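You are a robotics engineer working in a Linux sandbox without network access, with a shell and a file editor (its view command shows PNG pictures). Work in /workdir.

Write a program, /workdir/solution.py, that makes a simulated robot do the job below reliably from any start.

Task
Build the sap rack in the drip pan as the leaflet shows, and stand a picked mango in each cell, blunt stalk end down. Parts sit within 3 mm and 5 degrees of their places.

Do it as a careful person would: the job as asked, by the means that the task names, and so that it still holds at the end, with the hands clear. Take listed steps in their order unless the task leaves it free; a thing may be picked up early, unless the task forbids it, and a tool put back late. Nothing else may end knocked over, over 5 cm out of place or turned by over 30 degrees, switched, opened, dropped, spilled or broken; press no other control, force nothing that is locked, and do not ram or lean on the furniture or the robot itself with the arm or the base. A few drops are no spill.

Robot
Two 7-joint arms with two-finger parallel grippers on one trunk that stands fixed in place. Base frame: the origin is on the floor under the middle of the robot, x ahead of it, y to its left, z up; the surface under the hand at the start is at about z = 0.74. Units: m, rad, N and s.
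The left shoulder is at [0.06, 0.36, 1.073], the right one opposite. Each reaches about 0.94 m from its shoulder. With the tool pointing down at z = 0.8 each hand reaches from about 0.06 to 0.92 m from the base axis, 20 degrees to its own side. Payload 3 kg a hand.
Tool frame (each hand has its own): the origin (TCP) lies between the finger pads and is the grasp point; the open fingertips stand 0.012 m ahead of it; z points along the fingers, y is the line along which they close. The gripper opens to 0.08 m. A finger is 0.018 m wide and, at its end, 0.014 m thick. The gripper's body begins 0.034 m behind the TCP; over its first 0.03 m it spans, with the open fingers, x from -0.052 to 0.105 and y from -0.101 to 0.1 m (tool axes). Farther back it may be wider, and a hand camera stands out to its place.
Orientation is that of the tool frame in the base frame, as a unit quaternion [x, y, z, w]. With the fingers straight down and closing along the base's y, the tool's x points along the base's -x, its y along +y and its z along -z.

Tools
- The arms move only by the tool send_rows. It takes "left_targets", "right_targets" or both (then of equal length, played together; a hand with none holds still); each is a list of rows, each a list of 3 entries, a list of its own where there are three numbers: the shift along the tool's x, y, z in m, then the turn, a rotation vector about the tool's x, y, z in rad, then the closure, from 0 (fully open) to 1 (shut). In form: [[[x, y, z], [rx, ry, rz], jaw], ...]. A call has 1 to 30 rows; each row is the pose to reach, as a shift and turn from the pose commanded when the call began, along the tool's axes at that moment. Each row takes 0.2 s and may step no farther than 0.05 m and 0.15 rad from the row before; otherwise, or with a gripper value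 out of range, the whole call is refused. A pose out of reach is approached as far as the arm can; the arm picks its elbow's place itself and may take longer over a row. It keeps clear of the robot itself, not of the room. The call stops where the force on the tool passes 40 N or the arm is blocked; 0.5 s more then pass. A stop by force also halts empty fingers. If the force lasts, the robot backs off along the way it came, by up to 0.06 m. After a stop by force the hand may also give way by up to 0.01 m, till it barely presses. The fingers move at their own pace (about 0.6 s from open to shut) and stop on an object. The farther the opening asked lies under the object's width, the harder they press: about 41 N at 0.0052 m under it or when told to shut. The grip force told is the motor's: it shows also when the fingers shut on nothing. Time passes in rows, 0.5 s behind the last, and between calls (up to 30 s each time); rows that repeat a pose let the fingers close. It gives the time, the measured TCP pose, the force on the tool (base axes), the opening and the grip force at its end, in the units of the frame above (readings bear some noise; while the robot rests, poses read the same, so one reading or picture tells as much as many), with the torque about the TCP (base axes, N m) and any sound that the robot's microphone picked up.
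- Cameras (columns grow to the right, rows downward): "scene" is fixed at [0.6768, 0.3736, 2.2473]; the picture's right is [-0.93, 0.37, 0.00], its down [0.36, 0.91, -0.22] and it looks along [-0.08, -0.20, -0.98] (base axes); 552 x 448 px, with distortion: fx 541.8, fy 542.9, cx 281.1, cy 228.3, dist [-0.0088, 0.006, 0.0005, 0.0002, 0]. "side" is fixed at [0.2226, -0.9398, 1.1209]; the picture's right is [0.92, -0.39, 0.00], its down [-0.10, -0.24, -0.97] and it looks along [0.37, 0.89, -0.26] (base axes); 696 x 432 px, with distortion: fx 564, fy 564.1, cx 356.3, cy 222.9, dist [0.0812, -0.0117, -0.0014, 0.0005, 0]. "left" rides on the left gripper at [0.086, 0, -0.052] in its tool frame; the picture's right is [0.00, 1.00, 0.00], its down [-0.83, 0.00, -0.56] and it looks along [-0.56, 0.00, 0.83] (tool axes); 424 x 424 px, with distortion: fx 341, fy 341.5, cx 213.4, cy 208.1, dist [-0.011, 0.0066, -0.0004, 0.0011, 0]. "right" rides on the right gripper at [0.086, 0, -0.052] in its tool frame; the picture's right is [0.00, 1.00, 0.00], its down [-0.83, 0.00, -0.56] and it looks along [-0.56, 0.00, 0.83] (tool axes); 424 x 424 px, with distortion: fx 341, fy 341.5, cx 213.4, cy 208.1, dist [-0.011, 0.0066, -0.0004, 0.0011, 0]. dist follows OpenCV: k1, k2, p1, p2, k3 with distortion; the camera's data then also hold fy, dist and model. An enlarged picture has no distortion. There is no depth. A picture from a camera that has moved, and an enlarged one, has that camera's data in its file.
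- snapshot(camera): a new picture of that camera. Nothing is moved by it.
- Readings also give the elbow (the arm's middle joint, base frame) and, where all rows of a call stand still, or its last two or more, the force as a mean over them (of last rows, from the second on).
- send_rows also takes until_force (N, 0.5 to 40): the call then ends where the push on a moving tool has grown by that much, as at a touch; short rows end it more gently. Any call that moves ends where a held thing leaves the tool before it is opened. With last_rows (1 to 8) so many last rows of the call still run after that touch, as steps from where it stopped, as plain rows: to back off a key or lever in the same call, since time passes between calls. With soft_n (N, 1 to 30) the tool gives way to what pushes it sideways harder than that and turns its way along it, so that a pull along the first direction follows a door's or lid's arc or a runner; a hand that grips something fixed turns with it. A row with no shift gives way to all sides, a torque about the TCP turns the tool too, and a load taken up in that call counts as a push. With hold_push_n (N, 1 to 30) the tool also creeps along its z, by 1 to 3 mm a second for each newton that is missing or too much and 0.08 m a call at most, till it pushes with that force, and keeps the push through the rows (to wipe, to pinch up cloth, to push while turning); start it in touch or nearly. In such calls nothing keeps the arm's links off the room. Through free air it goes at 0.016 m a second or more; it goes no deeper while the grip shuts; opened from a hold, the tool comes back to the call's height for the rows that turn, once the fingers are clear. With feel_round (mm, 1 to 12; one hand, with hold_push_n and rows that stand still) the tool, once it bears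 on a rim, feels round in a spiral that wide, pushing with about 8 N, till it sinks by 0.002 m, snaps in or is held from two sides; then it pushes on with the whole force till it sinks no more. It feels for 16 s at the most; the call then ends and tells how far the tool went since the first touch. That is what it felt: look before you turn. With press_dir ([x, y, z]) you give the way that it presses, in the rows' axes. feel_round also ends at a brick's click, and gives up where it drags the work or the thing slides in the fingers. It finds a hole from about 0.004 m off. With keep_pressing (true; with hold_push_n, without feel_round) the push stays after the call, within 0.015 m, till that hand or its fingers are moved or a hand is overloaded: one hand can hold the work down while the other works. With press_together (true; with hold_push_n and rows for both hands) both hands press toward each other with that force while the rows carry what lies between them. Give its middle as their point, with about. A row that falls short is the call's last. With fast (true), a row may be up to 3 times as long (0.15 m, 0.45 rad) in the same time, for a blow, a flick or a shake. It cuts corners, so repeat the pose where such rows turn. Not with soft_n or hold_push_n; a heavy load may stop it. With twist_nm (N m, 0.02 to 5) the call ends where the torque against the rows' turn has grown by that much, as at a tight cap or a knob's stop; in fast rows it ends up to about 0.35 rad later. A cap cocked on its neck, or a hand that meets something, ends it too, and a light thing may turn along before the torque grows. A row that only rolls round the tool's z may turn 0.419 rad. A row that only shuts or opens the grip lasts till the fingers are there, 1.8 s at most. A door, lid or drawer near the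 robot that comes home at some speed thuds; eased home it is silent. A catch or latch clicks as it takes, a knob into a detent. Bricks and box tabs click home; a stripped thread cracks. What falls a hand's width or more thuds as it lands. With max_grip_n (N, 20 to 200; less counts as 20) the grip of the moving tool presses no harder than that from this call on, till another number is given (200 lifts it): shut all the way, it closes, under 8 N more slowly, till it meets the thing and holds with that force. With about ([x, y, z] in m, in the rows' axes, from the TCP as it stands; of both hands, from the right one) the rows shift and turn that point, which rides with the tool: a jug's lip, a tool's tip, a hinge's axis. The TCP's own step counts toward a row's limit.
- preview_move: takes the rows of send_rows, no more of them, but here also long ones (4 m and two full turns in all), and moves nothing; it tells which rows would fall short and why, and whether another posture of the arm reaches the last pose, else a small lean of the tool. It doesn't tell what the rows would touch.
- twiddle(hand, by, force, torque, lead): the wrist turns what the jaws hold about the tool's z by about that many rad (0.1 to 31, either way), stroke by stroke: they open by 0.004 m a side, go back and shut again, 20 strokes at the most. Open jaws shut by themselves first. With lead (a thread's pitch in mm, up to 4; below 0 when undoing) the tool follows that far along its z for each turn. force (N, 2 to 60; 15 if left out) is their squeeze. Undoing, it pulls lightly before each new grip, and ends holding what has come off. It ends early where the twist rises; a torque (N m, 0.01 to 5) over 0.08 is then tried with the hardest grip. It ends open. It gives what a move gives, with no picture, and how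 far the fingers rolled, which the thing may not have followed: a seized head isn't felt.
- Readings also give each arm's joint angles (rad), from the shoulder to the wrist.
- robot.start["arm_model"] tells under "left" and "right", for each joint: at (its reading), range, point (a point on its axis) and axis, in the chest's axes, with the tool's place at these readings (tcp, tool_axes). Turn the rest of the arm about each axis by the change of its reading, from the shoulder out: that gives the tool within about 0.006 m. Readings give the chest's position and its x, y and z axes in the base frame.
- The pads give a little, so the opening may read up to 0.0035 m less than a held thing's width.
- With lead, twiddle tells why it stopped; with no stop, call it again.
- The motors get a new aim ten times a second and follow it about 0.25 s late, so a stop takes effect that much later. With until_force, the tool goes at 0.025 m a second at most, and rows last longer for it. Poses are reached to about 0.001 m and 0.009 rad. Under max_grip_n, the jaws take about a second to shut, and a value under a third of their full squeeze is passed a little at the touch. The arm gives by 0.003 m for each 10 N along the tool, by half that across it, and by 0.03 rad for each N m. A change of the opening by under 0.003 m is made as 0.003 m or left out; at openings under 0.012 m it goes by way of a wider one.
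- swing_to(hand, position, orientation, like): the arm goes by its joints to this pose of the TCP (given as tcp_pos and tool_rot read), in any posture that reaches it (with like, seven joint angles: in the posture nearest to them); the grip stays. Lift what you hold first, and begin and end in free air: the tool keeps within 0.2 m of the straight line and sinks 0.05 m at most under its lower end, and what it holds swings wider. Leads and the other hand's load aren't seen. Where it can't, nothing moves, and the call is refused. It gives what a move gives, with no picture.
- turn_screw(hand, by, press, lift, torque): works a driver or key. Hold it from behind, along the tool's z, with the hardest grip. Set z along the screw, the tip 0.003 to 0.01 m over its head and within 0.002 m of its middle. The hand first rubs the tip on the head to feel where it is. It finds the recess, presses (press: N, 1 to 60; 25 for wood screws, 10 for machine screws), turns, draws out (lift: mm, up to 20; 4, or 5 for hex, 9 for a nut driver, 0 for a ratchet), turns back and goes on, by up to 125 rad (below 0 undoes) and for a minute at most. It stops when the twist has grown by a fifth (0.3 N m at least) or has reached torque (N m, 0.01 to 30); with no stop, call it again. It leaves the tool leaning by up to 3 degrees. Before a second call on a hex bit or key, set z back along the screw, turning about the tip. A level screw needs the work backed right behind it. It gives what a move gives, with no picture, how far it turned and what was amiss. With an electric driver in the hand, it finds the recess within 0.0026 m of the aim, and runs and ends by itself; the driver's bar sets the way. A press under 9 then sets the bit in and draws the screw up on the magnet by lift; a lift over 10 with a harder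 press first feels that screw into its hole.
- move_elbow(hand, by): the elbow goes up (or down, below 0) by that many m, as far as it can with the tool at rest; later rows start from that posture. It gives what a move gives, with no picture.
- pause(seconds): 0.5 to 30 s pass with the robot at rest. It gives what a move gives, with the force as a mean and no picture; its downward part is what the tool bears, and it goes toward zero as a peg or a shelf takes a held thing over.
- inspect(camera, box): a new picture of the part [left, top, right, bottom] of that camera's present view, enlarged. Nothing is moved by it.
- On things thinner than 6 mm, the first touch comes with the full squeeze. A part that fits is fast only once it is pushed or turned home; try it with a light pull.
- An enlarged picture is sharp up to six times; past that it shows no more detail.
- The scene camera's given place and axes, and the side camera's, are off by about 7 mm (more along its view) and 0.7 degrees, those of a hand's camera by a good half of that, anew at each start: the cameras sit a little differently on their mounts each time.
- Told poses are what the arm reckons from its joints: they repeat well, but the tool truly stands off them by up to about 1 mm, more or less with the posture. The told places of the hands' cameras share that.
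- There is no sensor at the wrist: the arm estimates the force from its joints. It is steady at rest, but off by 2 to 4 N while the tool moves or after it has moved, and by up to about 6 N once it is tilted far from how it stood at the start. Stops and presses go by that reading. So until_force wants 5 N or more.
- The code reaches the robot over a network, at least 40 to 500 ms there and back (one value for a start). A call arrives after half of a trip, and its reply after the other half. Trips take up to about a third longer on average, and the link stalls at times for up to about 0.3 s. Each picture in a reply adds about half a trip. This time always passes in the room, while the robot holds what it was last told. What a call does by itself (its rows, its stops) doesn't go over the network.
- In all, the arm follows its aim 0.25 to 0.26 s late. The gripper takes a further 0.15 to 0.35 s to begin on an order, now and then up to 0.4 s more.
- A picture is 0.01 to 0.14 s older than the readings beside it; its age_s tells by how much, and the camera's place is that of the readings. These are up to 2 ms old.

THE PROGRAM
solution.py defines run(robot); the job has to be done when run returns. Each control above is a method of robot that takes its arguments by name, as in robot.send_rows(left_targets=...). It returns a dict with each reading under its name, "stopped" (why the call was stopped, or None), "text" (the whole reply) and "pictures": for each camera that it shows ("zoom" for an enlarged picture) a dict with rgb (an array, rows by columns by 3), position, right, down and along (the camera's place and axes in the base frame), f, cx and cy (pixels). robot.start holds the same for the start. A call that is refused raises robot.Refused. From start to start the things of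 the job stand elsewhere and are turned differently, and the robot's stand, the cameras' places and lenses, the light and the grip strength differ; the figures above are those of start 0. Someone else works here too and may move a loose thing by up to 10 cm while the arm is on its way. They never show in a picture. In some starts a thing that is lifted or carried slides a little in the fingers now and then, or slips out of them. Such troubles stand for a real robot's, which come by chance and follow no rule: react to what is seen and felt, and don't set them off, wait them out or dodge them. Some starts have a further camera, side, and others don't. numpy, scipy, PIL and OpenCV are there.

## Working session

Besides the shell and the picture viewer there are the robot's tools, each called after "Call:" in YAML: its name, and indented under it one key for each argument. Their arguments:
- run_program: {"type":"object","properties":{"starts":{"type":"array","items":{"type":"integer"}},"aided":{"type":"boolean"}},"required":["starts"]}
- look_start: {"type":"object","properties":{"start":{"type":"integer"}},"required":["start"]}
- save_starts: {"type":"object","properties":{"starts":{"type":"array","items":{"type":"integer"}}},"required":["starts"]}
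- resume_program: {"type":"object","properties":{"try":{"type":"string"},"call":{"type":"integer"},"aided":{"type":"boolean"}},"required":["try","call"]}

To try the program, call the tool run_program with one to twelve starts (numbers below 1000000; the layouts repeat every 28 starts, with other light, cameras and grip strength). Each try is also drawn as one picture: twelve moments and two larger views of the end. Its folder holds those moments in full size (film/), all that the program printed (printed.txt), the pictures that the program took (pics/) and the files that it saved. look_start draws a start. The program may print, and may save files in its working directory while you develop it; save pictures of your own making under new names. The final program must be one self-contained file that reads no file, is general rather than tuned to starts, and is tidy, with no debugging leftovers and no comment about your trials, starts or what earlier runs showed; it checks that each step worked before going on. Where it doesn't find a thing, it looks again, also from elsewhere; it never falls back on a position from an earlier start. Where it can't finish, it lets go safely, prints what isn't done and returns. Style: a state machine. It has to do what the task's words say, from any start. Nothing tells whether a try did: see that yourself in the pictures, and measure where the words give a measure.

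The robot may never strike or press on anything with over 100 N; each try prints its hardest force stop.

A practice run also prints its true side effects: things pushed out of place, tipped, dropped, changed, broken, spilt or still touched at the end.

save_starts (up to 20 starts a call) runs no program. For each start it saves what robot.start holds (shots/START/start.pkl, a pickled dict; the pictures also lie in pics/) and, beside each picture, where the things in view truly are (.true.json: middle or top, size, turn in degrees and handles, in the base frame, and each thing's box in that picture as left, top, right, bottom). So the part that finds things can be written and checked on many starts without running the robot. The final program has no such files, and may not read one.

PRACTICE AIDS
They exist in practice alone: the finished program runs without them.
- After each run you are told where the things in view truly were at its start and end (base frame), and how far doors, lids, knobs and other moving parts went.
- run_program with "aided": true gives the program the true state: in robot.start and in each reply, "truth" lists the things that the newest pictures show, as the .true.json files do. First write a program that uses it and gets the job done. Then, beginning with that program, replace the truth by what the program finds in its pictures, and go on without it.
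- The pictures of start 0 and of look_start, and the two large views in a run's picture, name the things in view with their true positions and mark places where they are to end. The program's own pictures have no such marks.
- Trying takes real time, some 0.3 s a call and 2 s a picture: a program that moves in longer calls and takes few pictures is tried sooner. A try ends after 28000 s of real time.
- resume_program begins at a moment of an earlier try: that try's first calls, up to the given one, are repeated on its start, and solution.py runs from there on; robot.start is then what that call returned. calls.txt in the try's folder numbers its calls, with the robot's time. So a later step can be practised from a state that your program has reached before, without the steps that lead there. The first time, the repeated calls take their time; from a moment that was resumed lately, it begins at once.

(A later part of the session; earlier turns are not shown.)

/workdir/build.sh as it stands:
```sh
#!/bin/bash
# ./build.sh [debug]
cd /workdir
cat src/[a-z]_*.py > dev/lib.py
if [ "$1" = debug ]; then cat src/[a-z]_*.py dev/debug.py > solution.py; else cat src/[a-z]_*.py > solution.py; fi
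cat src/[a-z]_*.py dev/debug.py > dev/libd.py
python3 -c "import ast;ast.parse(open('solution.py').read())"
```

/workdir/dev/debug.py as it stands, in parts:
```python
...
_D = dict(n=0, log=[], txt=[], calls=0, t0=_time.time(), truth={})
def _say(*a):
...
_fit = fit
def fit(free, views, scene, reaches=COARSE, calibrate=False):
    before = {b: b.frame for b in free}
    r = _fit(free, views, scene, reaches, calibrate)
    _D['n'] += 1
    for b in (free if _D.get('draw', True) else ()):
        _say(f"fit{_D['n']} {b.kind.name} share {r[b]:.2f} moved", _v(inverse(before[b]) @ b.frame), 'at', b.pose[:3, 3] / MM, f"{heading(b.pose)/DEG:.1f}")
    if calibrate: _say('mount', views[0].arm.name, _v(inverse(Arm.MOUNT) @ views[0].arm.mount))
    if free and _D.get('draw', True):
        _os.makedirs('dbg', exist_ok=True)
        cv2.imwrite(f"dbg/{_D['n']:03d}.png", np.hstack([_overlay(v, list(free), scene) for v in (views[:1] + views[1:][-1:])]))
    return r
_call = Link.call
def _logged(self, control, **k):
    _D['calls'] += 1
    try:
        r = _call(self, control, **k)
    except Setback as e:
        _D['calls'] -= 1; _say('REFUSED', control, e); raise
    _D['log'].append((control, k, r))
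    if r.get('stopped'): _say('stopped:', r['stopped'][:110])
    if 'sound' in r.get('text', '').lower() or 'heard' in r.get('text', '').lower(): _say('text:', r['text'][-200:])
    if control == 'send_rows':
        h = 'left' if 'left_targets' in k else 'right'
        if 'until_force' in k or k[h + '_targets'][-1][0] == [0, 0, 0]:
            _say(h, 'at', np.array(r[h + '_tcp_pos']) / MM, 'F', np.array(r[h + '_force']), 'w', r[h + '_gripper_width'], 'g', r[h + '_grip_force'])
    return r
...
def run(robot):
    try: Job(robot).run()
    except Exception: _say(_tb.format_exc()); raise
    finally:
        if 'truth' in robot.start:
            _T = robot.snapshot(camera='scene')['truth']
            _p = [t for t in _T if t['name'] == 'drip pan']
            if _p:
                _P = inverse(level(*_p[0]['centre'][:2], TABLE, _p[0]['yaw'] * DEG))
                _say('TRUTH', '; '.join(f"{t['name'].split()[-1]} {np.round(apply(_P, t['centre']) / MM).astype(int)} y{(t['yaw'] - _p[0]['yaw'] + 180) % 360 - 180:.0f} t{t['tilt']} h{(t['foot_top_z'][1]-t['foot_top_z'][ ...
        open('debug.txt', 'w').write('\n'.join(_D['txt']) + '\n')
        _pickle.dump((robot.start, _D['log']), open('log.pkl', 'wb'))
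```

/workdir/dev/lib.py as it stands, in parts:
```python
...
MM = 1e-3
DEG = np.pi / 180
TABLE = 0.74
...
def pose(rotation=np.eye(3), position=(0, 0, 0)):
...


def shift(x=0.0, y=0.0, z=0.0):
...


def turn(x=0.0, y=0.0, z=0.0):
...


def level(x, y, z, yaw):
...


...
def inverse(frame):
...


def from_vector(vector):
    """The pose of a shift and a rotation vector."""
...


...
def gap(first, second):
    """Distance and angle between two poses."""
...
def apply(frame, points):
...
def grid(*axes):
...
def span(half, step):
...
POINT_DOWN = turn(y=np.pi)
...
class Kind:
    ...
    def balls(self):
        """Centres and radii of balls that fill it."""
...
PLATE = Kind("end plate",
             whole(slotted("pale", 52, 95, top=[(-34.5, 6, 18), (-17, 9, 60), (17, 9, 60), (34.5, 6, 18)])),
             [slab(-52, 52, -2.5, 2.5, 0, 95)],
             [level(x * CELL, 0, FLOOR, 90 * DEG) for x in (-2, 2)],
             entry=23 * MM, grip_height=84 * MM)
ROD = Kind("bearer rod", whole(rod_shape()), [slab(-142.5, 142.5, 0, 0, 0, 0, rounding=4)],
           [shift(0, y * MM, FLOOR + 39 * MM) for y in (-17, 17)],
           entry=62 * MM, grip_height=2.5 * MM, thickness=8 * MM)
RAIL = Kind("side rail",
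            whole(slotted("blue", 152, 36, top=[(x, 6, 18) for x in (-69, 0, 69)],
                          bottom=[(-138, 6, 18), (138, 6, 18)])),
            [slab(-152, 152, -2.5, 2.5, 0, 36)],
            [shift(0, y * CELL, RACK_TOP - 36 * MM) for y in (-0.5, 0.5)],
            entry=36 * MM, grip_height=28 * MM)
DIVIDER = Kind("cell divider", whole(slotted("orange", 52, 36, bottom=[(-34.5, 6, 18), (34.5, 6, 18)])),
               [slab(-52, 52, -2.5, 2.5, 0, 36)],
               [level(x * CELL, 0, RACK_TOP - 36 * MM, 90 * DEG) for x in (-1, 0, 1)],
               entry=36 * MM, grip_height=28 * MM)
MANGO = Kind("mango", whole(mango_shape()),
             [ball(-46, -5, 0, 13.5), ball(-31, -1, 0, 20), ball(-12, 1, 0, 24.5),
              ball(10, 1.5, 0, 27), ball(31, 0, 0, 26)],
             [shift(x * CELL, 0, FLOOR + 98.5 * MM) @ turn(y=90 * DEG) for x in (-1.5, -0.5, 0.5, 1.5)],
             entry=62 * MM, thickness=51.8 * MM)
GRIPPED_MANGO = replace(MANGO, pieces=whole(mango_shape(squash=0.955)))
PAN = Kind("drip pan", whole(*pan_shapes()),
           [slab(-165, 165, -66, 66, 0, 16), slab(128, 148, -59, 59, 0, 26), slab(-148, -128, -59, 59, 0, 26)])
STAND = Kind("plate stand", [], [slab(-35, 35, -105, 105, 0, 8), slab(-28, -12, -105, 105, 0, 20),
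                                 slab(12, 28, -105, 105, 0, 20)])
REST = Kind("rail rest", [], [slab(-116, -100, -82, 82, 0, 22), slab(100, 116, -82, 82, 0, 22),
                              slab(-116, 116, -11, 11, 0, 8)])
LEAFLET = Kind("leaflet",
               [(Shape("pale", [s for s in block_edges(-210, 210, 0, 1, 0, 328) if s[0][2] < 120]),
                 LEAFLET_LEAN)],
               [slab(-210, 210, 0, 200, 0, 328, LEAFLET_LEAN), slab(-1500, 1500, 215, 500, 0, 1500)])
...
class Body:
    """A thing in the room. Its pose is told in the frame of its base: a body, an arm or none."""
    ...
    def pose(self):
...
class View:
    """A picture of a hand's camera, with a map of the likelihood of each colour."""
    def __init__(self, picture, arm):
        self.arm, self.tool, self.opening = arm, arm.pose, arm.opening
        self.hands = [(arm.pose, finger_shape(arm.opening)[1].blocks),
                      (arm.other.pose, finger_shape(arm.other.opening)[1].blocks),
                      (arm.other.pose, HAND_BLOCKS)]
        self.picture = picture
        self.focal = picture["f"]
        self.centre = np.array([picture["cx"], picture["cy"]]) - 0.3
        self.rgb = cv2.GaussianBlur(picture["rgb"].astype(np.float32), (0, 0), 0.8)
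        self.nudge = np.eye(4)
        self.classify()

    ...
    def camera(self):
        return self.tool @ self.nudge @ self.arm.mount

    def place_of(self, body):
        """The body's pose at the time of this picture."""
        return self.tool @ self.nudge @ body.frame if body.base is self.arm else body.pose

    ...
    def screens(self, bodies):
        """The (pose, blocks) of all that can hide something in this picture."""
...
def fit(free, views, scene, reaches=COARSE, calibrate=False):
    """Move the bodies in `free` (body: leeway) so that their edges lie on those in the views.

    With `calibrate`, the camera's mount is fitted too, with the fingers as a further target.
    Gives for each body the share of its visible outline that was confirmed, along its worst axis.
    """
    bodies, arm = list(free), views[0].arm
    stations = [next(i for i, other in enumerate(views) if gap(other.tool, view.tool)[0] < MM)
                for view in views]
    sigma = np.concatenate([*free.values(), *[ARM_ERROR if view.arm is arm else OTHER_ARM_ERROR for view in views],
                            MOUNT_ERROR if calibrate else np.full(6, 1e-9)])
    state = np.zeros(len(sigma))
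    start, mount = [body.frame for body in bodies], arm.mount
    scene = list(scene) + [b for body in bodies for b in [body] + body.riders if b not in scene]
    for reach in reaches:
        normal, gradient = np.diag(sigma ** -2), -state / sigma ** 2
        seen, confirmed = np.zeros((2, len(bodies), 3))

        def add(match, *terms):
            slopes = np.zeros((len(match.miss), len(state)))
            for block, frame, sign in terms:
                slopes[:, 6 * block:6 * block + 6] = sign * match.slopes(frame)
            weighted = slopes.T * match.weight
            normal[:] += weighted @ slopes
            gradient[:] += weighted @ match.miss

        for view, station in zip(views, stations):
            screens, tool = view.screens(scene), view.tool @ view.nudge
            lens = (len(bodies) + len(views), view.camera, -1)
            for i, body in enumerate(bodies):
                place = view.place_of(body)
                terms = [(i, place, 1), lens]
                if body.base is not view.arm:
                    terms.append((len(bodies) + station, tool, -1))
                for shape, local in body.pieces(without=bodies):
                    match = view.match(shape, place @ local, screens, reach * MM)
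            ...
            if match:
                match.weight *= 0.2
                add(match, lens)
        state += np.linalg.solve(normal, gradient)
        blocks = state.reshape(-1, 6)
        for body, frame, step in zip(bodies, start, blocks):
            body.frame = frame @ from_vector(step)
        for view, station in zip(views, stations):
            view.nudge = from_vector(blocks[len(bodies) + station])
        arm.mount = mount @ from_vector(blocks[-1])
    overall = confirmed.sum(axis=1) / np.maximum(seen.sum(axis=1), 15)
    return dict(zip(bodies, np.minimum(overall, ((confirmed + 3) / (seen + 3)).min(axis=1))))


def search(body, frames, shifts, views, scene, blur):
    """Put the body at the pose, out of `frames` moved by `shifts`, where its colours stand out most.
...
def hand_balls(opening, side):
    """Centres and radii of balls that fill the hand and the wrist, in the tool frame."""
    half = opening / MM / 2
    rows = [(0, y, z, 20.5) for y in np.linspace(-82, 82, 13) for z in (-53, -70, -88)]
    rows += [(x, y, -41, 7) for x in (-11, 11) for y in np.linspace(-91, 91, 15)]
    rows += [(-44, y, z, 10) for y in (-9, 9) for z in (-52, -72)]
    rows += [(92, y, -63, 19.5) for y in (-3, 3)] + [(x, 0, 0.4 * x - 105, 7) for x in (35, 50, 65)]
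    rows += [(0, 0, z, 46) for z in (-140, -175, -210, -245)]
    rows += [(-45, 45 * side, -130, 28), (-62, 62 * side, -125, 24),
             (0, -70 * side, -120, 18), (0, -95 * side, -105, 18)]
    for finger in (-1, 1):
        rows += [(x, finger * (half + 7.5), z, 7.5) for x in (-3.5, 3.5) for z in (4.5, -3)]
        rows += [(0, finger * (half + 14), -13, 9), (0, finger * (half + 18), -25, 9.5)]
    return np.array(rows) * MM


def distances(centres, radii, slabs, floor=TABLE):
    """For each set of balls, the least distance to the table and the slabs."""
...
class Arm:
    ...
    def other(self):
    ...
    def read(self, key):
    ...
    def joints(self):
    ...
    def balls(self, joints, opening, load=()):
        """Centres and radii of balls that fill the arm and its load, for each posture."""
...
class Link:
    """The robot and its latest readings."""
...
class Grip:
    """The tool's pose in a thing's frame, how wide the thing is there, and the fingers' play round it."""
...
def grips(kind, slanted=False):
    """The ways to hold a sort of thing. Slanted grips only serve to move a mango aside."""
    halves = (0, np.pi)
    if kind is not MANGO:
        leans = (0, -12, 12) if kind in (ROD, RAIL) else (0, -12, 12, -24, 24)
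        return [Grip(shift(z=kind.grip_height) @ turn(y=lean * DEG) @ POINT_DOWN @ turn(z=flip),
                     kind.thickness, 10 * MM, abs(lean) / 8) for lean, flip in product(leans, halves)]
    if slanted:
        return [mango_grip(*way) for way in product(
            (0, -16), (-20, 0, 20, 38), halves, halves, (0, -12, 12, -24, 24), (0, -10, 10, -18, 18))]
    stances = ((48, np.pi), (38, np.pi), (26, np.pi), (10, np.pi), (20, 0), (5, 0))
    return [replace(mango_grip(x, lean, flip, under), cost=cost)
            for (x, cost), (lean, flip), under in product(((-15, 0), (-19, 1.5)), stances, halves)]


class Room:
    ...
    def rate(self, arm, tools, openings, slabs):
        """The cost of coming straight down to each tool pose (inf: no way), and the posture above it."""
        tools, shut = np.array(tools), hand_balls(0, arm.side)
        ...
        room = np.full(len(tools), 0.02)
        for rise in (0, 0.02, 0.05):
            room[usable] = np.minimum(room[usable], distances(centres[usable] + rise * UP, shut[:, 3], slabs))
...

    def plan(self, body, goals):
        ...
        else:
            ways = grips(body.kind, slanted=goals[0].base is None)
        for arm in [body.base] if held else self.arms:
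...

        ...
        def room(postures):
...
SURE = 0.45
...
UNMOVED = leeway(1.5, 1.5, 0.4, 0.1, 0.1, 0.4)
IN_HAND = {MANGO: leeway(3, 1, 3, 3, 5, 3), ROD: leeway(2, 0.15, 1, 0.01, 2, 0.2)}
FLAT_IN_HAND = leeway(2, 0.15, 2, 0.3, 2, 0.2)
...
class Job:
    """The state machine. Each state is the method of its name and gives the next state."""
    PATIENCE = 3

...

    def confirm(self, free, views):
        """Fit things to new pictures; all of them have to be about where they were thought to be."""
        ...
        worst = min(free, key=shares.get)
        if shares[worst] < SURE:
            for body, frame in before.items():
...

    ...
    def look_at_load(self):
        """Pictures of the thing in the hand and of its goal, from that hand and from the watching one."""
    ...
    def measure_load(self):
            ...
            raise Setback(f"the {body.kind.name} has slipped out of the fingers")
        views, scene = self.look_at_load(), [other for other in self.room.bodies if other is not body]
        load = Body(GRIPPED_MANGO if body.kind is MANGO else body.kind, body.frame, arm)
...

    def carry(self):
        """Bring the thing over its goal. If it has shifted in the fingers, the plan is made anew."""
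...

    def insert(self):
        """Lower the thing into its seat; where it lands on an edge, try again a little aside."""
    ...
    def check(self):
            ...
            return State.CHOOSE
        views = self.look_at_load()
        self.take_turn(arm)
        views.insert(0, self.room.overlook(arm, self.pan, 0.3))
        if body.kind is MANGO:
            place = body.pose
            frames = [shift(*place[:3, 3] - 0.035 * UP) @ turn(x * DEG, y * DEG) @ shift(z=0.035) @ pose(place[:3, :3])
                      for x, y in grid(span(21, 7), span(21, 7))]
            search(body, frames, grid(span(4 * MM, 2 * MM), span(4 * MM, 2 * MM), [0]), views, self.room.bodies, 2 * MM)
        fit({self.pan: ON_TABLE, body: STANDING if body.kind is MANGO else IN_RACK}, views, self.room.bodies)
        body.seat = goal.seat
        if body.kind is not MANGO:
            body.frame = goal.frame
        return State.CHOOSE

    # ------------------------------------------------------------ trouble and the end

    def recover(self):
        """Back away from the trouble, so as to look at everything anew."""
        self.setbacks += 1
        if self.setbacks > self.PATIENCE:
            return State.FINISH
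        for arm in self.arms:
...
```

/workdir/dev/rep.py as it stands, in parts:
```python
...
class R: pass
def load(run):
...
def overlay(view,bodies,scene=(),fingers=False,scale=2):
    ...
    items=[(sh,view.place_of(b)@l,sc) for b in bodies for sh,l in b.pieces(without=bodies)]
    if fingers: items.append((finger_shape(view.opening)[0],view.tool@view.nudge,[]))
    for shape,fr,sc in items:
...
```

```bash
cd /workdir && grep -n "\[9[0-9]\]\|\[10[0-2]\]" runs/023_start7/debug.txt | cut -c1-150 | head -14; sed -n '/\[38[0-9]\]\|\[39[0-2]\]/p' runs/023_start5/debug.txt | cut -c1-170; n=$(grep "^\[102\] fit" runs/023_start7/debug.txt | head -1 | sed 's/.*fit\([0-9]*\).*/\1/'); python3 dev/mont.py /tmp/m.png 2 0.9 runs/023_start7/dbg/{042,0$n}.png runs/023_start1/dbg/{069,150}.png runs/023_start5/dbg/{161,169}.png
```

```text
105:[90] right at [591.3  83.5 828.7] F [ 1.3 -0.3  0.3] w 0.0145 g 0.1
106:[91] right at [591.6  83.  868.3] F [ 0.2 -0.4 -0.4] w 0.0145 g 0.1
107:[92] == check cpu 57s real 178s
108:[98] fit75 drip pan share 0.61 moved [-0.31 -0.24  0.21  0.09 -0.06 -0.11] at [468.16  21.7  740.55] 26.6
109:[98] fit75 end plate share 0.94 moved [-0.01 -0.13 -1.11  0.5   0.45 -0.07] at [591.21  83.6  744.84] 116.7
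110:[98] == choose cpu 58s real 182s
111:[98] plan right mango seat None cost 0.7 lean 0 x 0 camx -1.0 az -99 [-0.06  0.23 -0.12  2.31  0.06  0.49  0.02]
112:[98] == approach cpu 61s real 188s
113:[99] right at [ 492.5  -24.6 1012.5] F [-1.5  1.2 -0.2] w 0.0679 g 0.1
114:[102] fit76 mango share 0.17 moved [-0.26 -0.7  -0.05  0.    0.02  0.93] at [ 798.91 -281.1   763.52] 172.2
115:[102] SETBACK the mango is not where it was
116:[102] == recover cpu 61s real 190s
[380] fit118 drip pan share 0.80 moved [-0.03  0.3  -0.48 -0.07  0.05  0.02] at [454.02  49.22 739.99] 6.1
[380] fit118 cell divider share 0.84 moved [ 0.08  0.04  0.64  0.07  0.04 -0.15] at [385.73  42.09 804.07] 96.3
[380] == choose cpu 80s real 346s
[380] plan left mango seat 3 cost 3.3 lean 38 x -15 camx 0.8 az 135 [ 0.13  0.42  0.19  1.8   0.73  1.44 -2.19]
[380] == approach cpu 86s real 353s
[381] left at [ 453.9  103.2 1007. ] F [ 0.6 -0.8  1.4] w 0.0653 g 0.1
[385] fit119 mango share 1.00 moved [-0.4  -1.13 -0.48  0.01 -0.4   0.72] at [724.39  44.64 762.98] -64.6
[387] fit120 mango share 1.00 moved [ 0.44  0.49  0.53 -0.    0.06 -0.2 ] at [724.99  44.51 763.56] -64.8
[387] == grasp cpu 86s real 357s
[391] stopped: stopped in row 5 (left hand): the force on the tool changed by as much as was asked; the commanded pose now li
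[391] left at [719.3  57.5 784. ] F [-1.4 -1.5  2.1] w 0.0653 g 0.0
[392] stopped: stopped in row 3 (left hand): the force on the tool changed by as much as was asked; the commanded pose now li
[392] left at [718.4  57.8 782.6] F [-1.5 -1.7  4.2] w 0.0653 g 0.0
[392] SETBACK the left hand did not get to its goal: stopped in row 3 (left hand): the force on the tool changed by as much as was asked; the commanded pose now lies on t
[392] == recover cpu 86s real 359s
```

View /tmp/m.png

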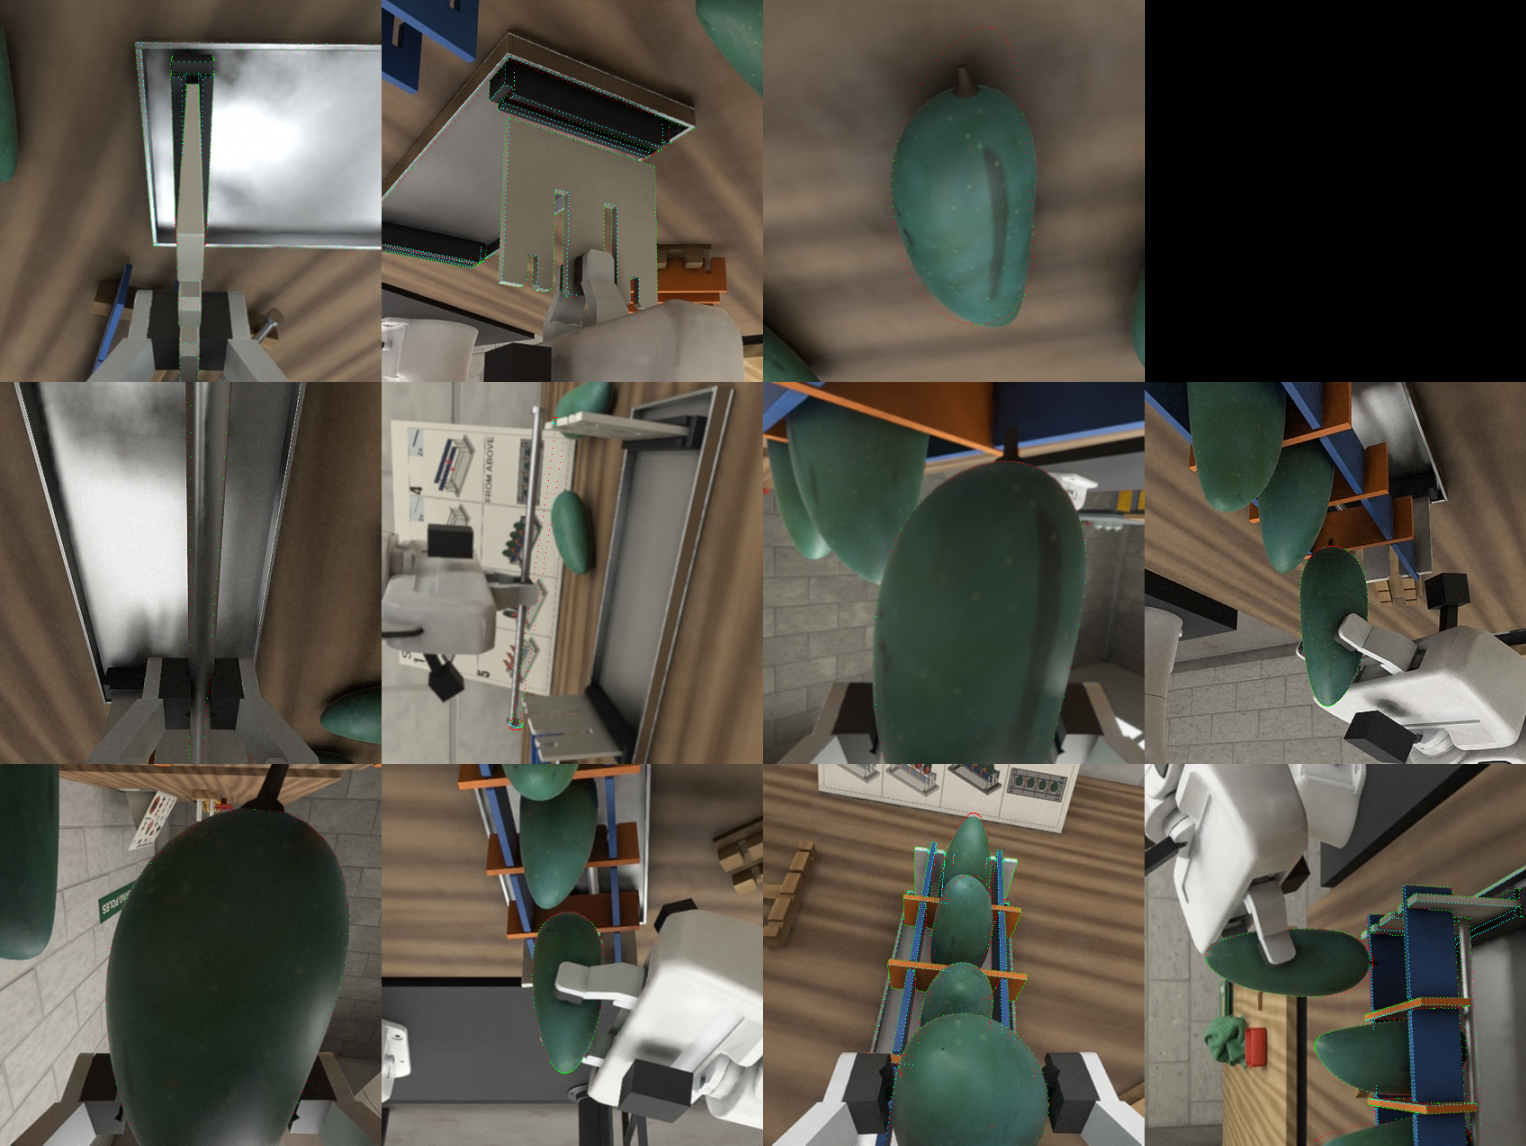

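```bash
cd /workdir && cat > /tmp/t.py <<'E'
import sys; sys.path.insert(0,'/workdir/dev')
from rep import *
st,log=pickle.load(open('runs/023_start5/log.pkl','rb'))
r=R(); r.start=st; job=Job(r); arm=job.arms[1]
pan=Body(PAN,level(.454,.0492,TABLE,6.1*DEG)); B=[pan]+[Body(k,s,pan) for k in (PLATE,ROD,RAIL,DIVIDER) for s in k.seats]
for i in (390,391,392):
    arm.link.readings=log[i-1][2]; print(i,log[i-1][2]['left_force'],log[i-1][2]['left_wrist_torque'],arm.pose[:3,3])
c,rad=arm.balls(arm.joints[None],arm.opening); hb=hand_balls(arm.opening,1)
hc=apply(arm.pose,hb[:,:3]); c[0,:len(hb)]=hc
res=[]
for b in B:
    for fr,h,ro in b.kind.slabs:
        for k in range(len(rad)):
            res.append((distances(c[:,k:k+1],rad[k],[(b.pose@fr,h,ro)],floor=0)[0],b.kind.name,k))
for d,n,k in sorted(res)[:4]: print(round(d*1e3,1),n,hb[k]/MM if k<len(hb) else k)
for b in B[1:]:
    p=apply(inverse(arm.pose),b.corners); p=p[np.linalg.norm(p,axis=1)<0.16]
    if len(p): print(b.kind.name,p/MM)
print('table',((c[0,:,2]-rad)-TABLE).min())
E
python3 /tmp/t.py
```

```text
390 [-2.0, -0.8, 1.6] [0.2, 0.0, 0.07] [0.72 0.06 0.8 ]
391 [-1.4, -1.5, 2.1] [0.35, 0.0, 0.06] [0.72 0.06 0.78]
392 [-1.5, -1.7, 4.2] [0.22, 0.24, 0.04] [0.72 0.06 0.78]
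2.9 end plate [ -62.   62. -125.   24.]
5.0 end plate [  0.   82.  -88.   20.5]
5.3 side rail [  0.   82.  -53.   20.5]
8.9 end plate [  0.   82.  -70.   20.5]
end plate [[ -42.61  125.15   14.  ]
 [  23.34  126.71  -54.36]
 [ -44.14  129.71   12.63]
 [  21.81  131.27  -55.73]
 [-110.39   82.53  -52.36]
 [ -44.45   84.09 -120.73]
 [-111.92   87.09  -53.73]
 [ -45.97   88.65 -122.09]]
bearer rod [[-36.69 107.55 -29.32]
 [-31.13 107.68 -35.08]
 [-41.9  104.27 -34.43]
 [-36.35 104.4  -40.18]]
bearer rod [[-58.85  93.61 -51.02]
 [-53.29  93.74 -56.78]
 [-64.06  90.33 -56.12]
 [-58.51  90.47 -61.88]]
side rail [[ -7.92 109.48 -34.88]
 [ 17.07 110.07 -60.78]
 [-11.18 107.43 -38.07]
 [ 13.82 108.03 -63.97]]
side rail [[ -52.89   81.2   -78.91]
 [ -27.9    81.79 -104.81]
 [ -56.15   79.15  -82.1 ]
 [ -31.16   79.75 -108.  ]]
table 0.028772542566662063
```

```bash
cd /workdir && python3 - <<'E'
def sub(path, old, new, count=1):
    s=open(path).read()
    assert s.count(old)>=1, (path, old)
    s=s.replace(old,new) if count==0 else s.replace(old,new,count)
    open(path,'w').write(s)
b,c,d,e,f=['src/%s.py'%n for n in ('b_shapes','c_vision','d_arm','e_room','f_job')]
# a view keeps the correction that a fit found for it
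sub(c,"        self.nudge = np.eye(4)\n","")
sub(c,"self.tool @ self.nudge @ self.arm.mount","self.tool @ self.arm.mount")
sub(c,"self.tool @ self.nudge @ body.frame","self.tool @ body.frame")
sub(c,"self.arm, self.tool, self.opening = arm, arm.pose, arm.opening","self.arm, self.opening = arm, arm.opening\n        self.told = self.tool = arm.pose")
sub(c,"view.screens(scene), view.tool @ view.nudge","view.screens(scene), view.tool")
sub(c,"view.nudge = from_vector(blocks[len(bodies) + station])","view.tool = view.told @ from_vector(blocks[len(bodies) + station])")
sub(c,"gap(other.tool, view.tool)","gap(other.told, view.told)")
sub(c,"    state = np.zeros(len(sigma))\n","    state = np.zeros(len(sigma))\n    for view in views:\n        view.tool = view.told\n")
sub(d,"(-45, 45 * side, -130, 28), (-62, 62 * side, -125, 24)","(-45, 45 * side, -130, 34), (-62, 62 * side, -125, 31)")
sub(d,"(0, y, z, 20.5) for y in np.linspace(-82, 82, 13)","(0, y, z, 20.5) for y in np.linspace(-85, 85, 13)")
sub(e,"for rise in (0, 0.02, 0.05):","for rise in (0, 0.012, 0.025, 0.04, 0.06):")
s=open(f).read()
i=s.index('        views, scene = self.look_at_load()'); j=s.index('    def carry(')
s=s[:i]+'''        views = self.look_at_load()
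        if goal.base and (self.watching or body.kind is not MANGO):
            self.confirm({goal.base: UNMOVED}, views, 0.3)
        for view in views:
            view.told = view.tool
        if body.kind is ROD:        # its own hand's camera sees neither of its ends
            views = views[1:]
        if not views:
            return
        load = Body(GRIPPED_MANGO if body.kind is MANGO else body.kind, body.frame, arm)
        scene = [other for other in self.room.bodies if other is not body]
        freedom = {load: IN_HAND.get(body.kind, FLAT_IN_HAND)}
        results = [(fit(freedom, views, scene)[load], load.frame)]
        if results[0][0] < 0.7:
            slides = grid(span(15 * MM, 2.5 * MM), [0], span(15 * MM, 2.5 * MM)) @ arm.pose[:3, :3].T
            search(load, [arm.pose @ turn(y=a) @ body.frame for a in span(45 * DEG, 3 * DEG)],
                   slides, views[-1:], scene, 2 * MM)
            results.append((fit(freedom, views, scene)[load], load.frame))
        body.frame = max(results, key=lambda result: result[0])[1]

'''+s[j:]
s=s.replace("def confirm(self, free, views):","def confirm(self, free, views, least=SURE):").replace("if shares[worst] < SURE:","if shares[worst] < least:")
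s=s.replace("PATIENCE = 3","PATIENCE = 4")
open(f,'w').write(s)

p='dev/debug.py'
sub(p,"    r = _fit(free, views, scene, reaches, calibrate)\n","""    _ids = {id(b): i for i, b in enumerate(list(scene) + [b for b in free if b not in scene])}
    _D.setdefault('fits', {})[_D['n'] + 1] = dict(
        bodies=[(b.kind.name + ('*' if b.kind is GRIPPED_MANGO else ''), b.frame, getattr(b.base, 'name', None) or _ids.get(id(b.base)), b.seat) for b in list(scene) + [b for b in free if b not in scene]],
        free={_ids[id(b)]: l for b, l in free.items()}, views=[(v.call, v.told) for v in views], call=_D['calls'], reaches=reaches,
        arms={a.name: (a.mount, a.cast) for a in views[0].arm.link.arms})
    r = _fit(free, views, scene, reaches, calibrate)
""")
sub(p,"_call = Link.call\n","""_vinit = View.__init__
def _vi(self, picture, arm):
    self.call = _D['calls']; _vinit(self, picture, arm)
View.__init__ = _vi
_call = Link.call
""")
sub(p,"open('log.pkl', 'wb'))\n","open('log.pkl', 'wb'))\n        _pickle.dump(_D.get('fits'), open('fits.pkl', 'wb'))\n")
sub(p,"""    except Setback as e:
        _D['calls'] -= 1; _say('REFUSED', control, e); raise
""","""    except NoWay as e:
        _D['calls'] -= 1; _say('REFUSED', control, e); raise
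    except Setback as e:
        _D['log'].append((control, k, self.readings)); _say('NOTE lost', control, *[(a.pose[:3, 3] / MM).round() for a in self.arms if a.riders], 'thud' if 'thud' in self.readings['text'] else ''); raise
""")
sub('dev/rep.py',"view.tool@view.nudge","view.tool")
open('dev/rep.py','a').write('''
KINDS={k.name:k for k in (PLATE,ROD,RAIL,DIVIDER,MANGO,PAN,STAND,REST,LEAFLET)}; KINDS['mango*']=GRIPPED_MANGO
_cache={}
def refit(run,n):
    """job, free, views, scene as they were before fit number n of a run."""
    if run not in _cache:
        _cache.clear(); _cache[run]=pickle.load(open(f'runs/{run}/log.pkl','rb')),pickle.load(open(f'runs/{run}/fits.pkl','rb'))
    (st,log),fits=_cache[run]; F=fits[n]
    r=R(); r.start=st; job=Job(r); link=job.arms[0].link; arms={a.name:a for a in job.arms}
    for a in job.arms: a.mount,a.cast=F['arms'][a.name]
    def at(i):
        link.readings=next((rep for c,k,rep in log[i-1::-1] if 'left_tcp_pos' in rep),st)
    def view(i):
        at(i); v=View(next(iter(log[i-1][2]['pictures'].values())),arms[log[i-1][1]['camera']]); at(F['call']); return v
    views=[]
    for i,told in F['views']:
        v=view(i); v.told=v.tool=told; views.append(v)
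    B=[Body(KINDS[k],f) for k,f,_,_ in F['bodies']]
    for b,(_,_,base,seat) in zip(B,F['bodies']):
        b.seat=seat
        if base is not None: b.base=arms[base] if isinstance(base,str) else B[base]; b.base.riders.append(b)
    job.room.bodies=B; job.view=view; job.log=log
    return job,{B[i]:l for i,l in F['free'].items()},views,B
''')
E
./build.sh debug && (python3 dev/feas.py 1 3 5  & python3 dev/feas.py 4 6 8; wait)
```

```text
1 11s pla0r:0.5/0 pla1r:0.2/0 rod1l:0.4/0 rod0l:1.4/0 rai1l:0.5/0 rai0l:0.4/0 div0r:0.4/0 div1r:0.4/0 there is no way to bring a cell divider to the rack
4 31s pla0r:0.8/0 pla1r:1.8/0 rod1l:1.7/0 rod0l:1.4/0 rai1l:0.3/0 rai0l:0.3/0 div0r:0.3/0 div1r:0.4/0 div2r:0.5/0 man0r:2.0/80 man1l:3.3/42 man2r:7.7/64 man3r:7.8/52
3 36s pla0r:3.4/0 pla1r:7.9/24 rod1l:0.4/0 rod0l:1.4/0 rai1l:0.3/0 rai0l:0.3/0 div0r:0.4/0 div1l:0.7/0 div2r:0.6/0 man0r:2.9/42 man1l:3.1/42 man2l:4.1/64 man3l:5.9/42
6 21s manNonel:10.3/44 pla0r:0.5/0 pla1r:0.3/0 rod1l:0.3/0 rod0l:1.4/0 rai1l:0.5/0 rai0l:1.0/0 div0r:0.4/0 div1r:0.4/0 div2r:0.4/0 man0r:2.4/64 man1r:5.9/52 man2l:3.1/64 man3r:2.8/70
5 29s pla0l:0.5/0 pla1r:0.4/0 rod1l:0.4/0 rod0l:1.4/0 rai1l:0.3/0 rai0l:0.3/0 div0l:0.5/0 div1l:0.5/0 div2l:0.5/0 man0l:3.8/85 man1r:6.9/64 man2r:6.7/80 man3r:3.2/70
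8 27s manNonel:4.5/18 pla0l:2.3/12 pla1r:0.4/0 rod1l:0.3/0 rod0l:1.4/0 rai1l:0.3/0 rai0l:0.3/0 div0l:0.7/0 div1r:0.6/0 div2r:0.5/0 man0l:2.0/42 man1r:5.1/52 man2r:2.6/42 man3r:2.4/80
```

```bash
cd /workdir && python3 - <<'E'
def sub(path, old, new, count=1):
    s=open(path).read()
    assert s.count(old)>=1, (path, old)
    s=s.replace(old,new) if count==0 else s.replace(old,new,count)
    open(path,'w').write(s)
b,c,d,e,f=['src/%s.py'%n for n in ('b_shapes','c_vision','d_arm','e_room','f_job')]
sub(e,'''        leans = (0, -12, 12) if kind in (ROD, RAIL) else (0, -12, 12, -24, 24)
        return [Grip(shift(z=kind.grip_height) @ turn(y=lean * DEG) @ POINT_DOWN @ turn(z=flip),
                     kind.thickness, 10 * MM, abs(lean) / 8) for lean, flip in product(leans, halves)]
''','''        stances = [(0, 0), (0, 12), (0, 24)]
        if slanted:
            stances += [(x, lean) for x in (20, 44) for lean in (12, 24, 36, 48, 60)]
        return [Grip(shift(side * x * MM, 0, kind.grip_height) @ turn(y=side * lean * DEG) @ POINT_DOWN
                     @ turn(z=flip), kind.thickness, 10 * MM, min(lean / 8, 2 + lean / 24))
                for (x, lean), side, flip in product(stances, (-1, 1), halves) if lean or side > 0]
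''')
sub(e,"ways = grips(body.kind, slanted=goals[0].base is None)","ways = grips(body.kind, slanted=goals[0].seat is None)")
sub(e,"Slanted grips only serve to move a mango aside.","Slanted grips only serve to move it aside.")
E
./build.sh debug && (python3 dev/feas.py 1 10 11 12 13 14 & python3 dev/feas.py 15 16 17 18 19; wait)
```

```text
1 15s pla0r:0.5/0 pla1r:0.2/0 divNoner:2.2/12 rod1l:0.4/0 rod0l:1.4/0 rai1l:0.5/0 rai0l:0.4/0 div0r:0.4/0 div1r:0.3/0 div2r:0.3/0 man0r:4.7/85 man1r:3.4/64 man2r:3.2/64 man3r:3.5/85
15 24s manNonel:3.1/44 pla0r:0.3/0 pla1r:0.3/0 rod1l:0.3/0 rod0l:1.4/0 rai1l:0.4/0 rai0l:0.5/0 div0r:0.3/0 div1r:0.3/0 div2r:0.3/0 man0r:2.3/64 man1l:6.1/80 man2r:4.7/42 man3r:5.7/70
10 20s pla1r:0.2/0 pla0r:0.3/0 rod1l:0.3/0 rod0l:1.3/0 rai1l:0.3/0 rai0l:0.3/0 div2r:0.2/0 div1r:0.3/0 div0r:0.3/0 man3l:6.5/85 man2r:5.8/42 man1r:7.3/64 man0r:6.6/64
16 22s pla0r:0.5/0 pla1r:0.2/0 rod1l:0.3/0 rod0l:1.3/0 rai1l:0.3/0 rai0l:0.3/0 div0r:0.5/0 div1r:0.4/0 div2r:0.4/0 man0l:2.2/42 man1r:2.6/64 man2r:2.2/64 man3r:3.8/80
11 30s pla0r:0.4/0 pla1r:2.2/0 rod1l:0.4/0 rod0l:1.4/0 rai1l:0.4/0 rai0l:0.3/0 div0l:0.4/0 div1r:0.4/0 div2r:0.5/0 man0r:2.4/80 man1r:7.2/42 man2l:3.3/52 man3l:9.9/52
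17 27s pla0l:0.5/0 pla1r:0.3/0 rod1l:0.4/0 rod0l:1.4/0 rai1l:0.4/0 rai0l:0.4/0 div0l:0.4/0 div1l:2.8/12 div2r:0.4/0 man0l:3.2/70 man1r:3.8/42 man2r:5.0/64 man3r:3.6/70
12 21s pla0r:0.6/0 pla1r:0.2/0 rod1l:0.3/0 rod0l:1.3/0 rai1l:0.3/0 rai0l:0.2/0 div0r:0.5/0 div1r:0.4/0 div2r:0.3/0 man0l:3.4/85 man1r:2.3/64 man2r:3.3/64 man3r:3.4/80
18 33s pla1r:0.7/0 pla0r:1.6/0 rod1l:0.3/0 rod0l:1.3/0 rai1l:0.2/0 rai0l:0.2/0 div2r:0.4/0 div1r:0.4/0 div0r:0.5/0 man3r:2.5/70 man2l:4.2/64 man1l:3.1/42 man0l:5.4/70
13 41s manNonel:3.3/44 pla0r:0.9/0 pla1l:1.5/0 rod1l:1.4/0 rod0l:0.3/0 rai1l:0.4/0 rai0l:0.3/0 div0l:0.5/0 div1l:0.6/0 div2l:1.0/0 man0r:2.3/80 man1r:6.4/42 man2l:4.8/42 man3r:5.3/70
19 29s manNonel:0.5/14 pla0r:2.5/12 pla1r:0.3/0 rod1l:0.3/0 rod0l:1.4/0 rai1l:0.4/0 rai0l:0.5/0 div0r:2.1/12 div1r:0.5/0 div2r:0.4/0 man0l:2.1/80 man1r:2.9/42 man2r:3.5/64 man3r:4.3/80
14 33s pla0r:0.4/0 pla1r:0.5/0 rod1l:0.6/0 rod0l:1.5/0 rai1l:0.3/0 rai0l:0.9/0 div0r:0.4/0 div1r:0.4/0 div2r:0.5/0 man0r:2.5/70 man1r:3.4/64 man2r:3.5/64 man3l:3.0/70
```

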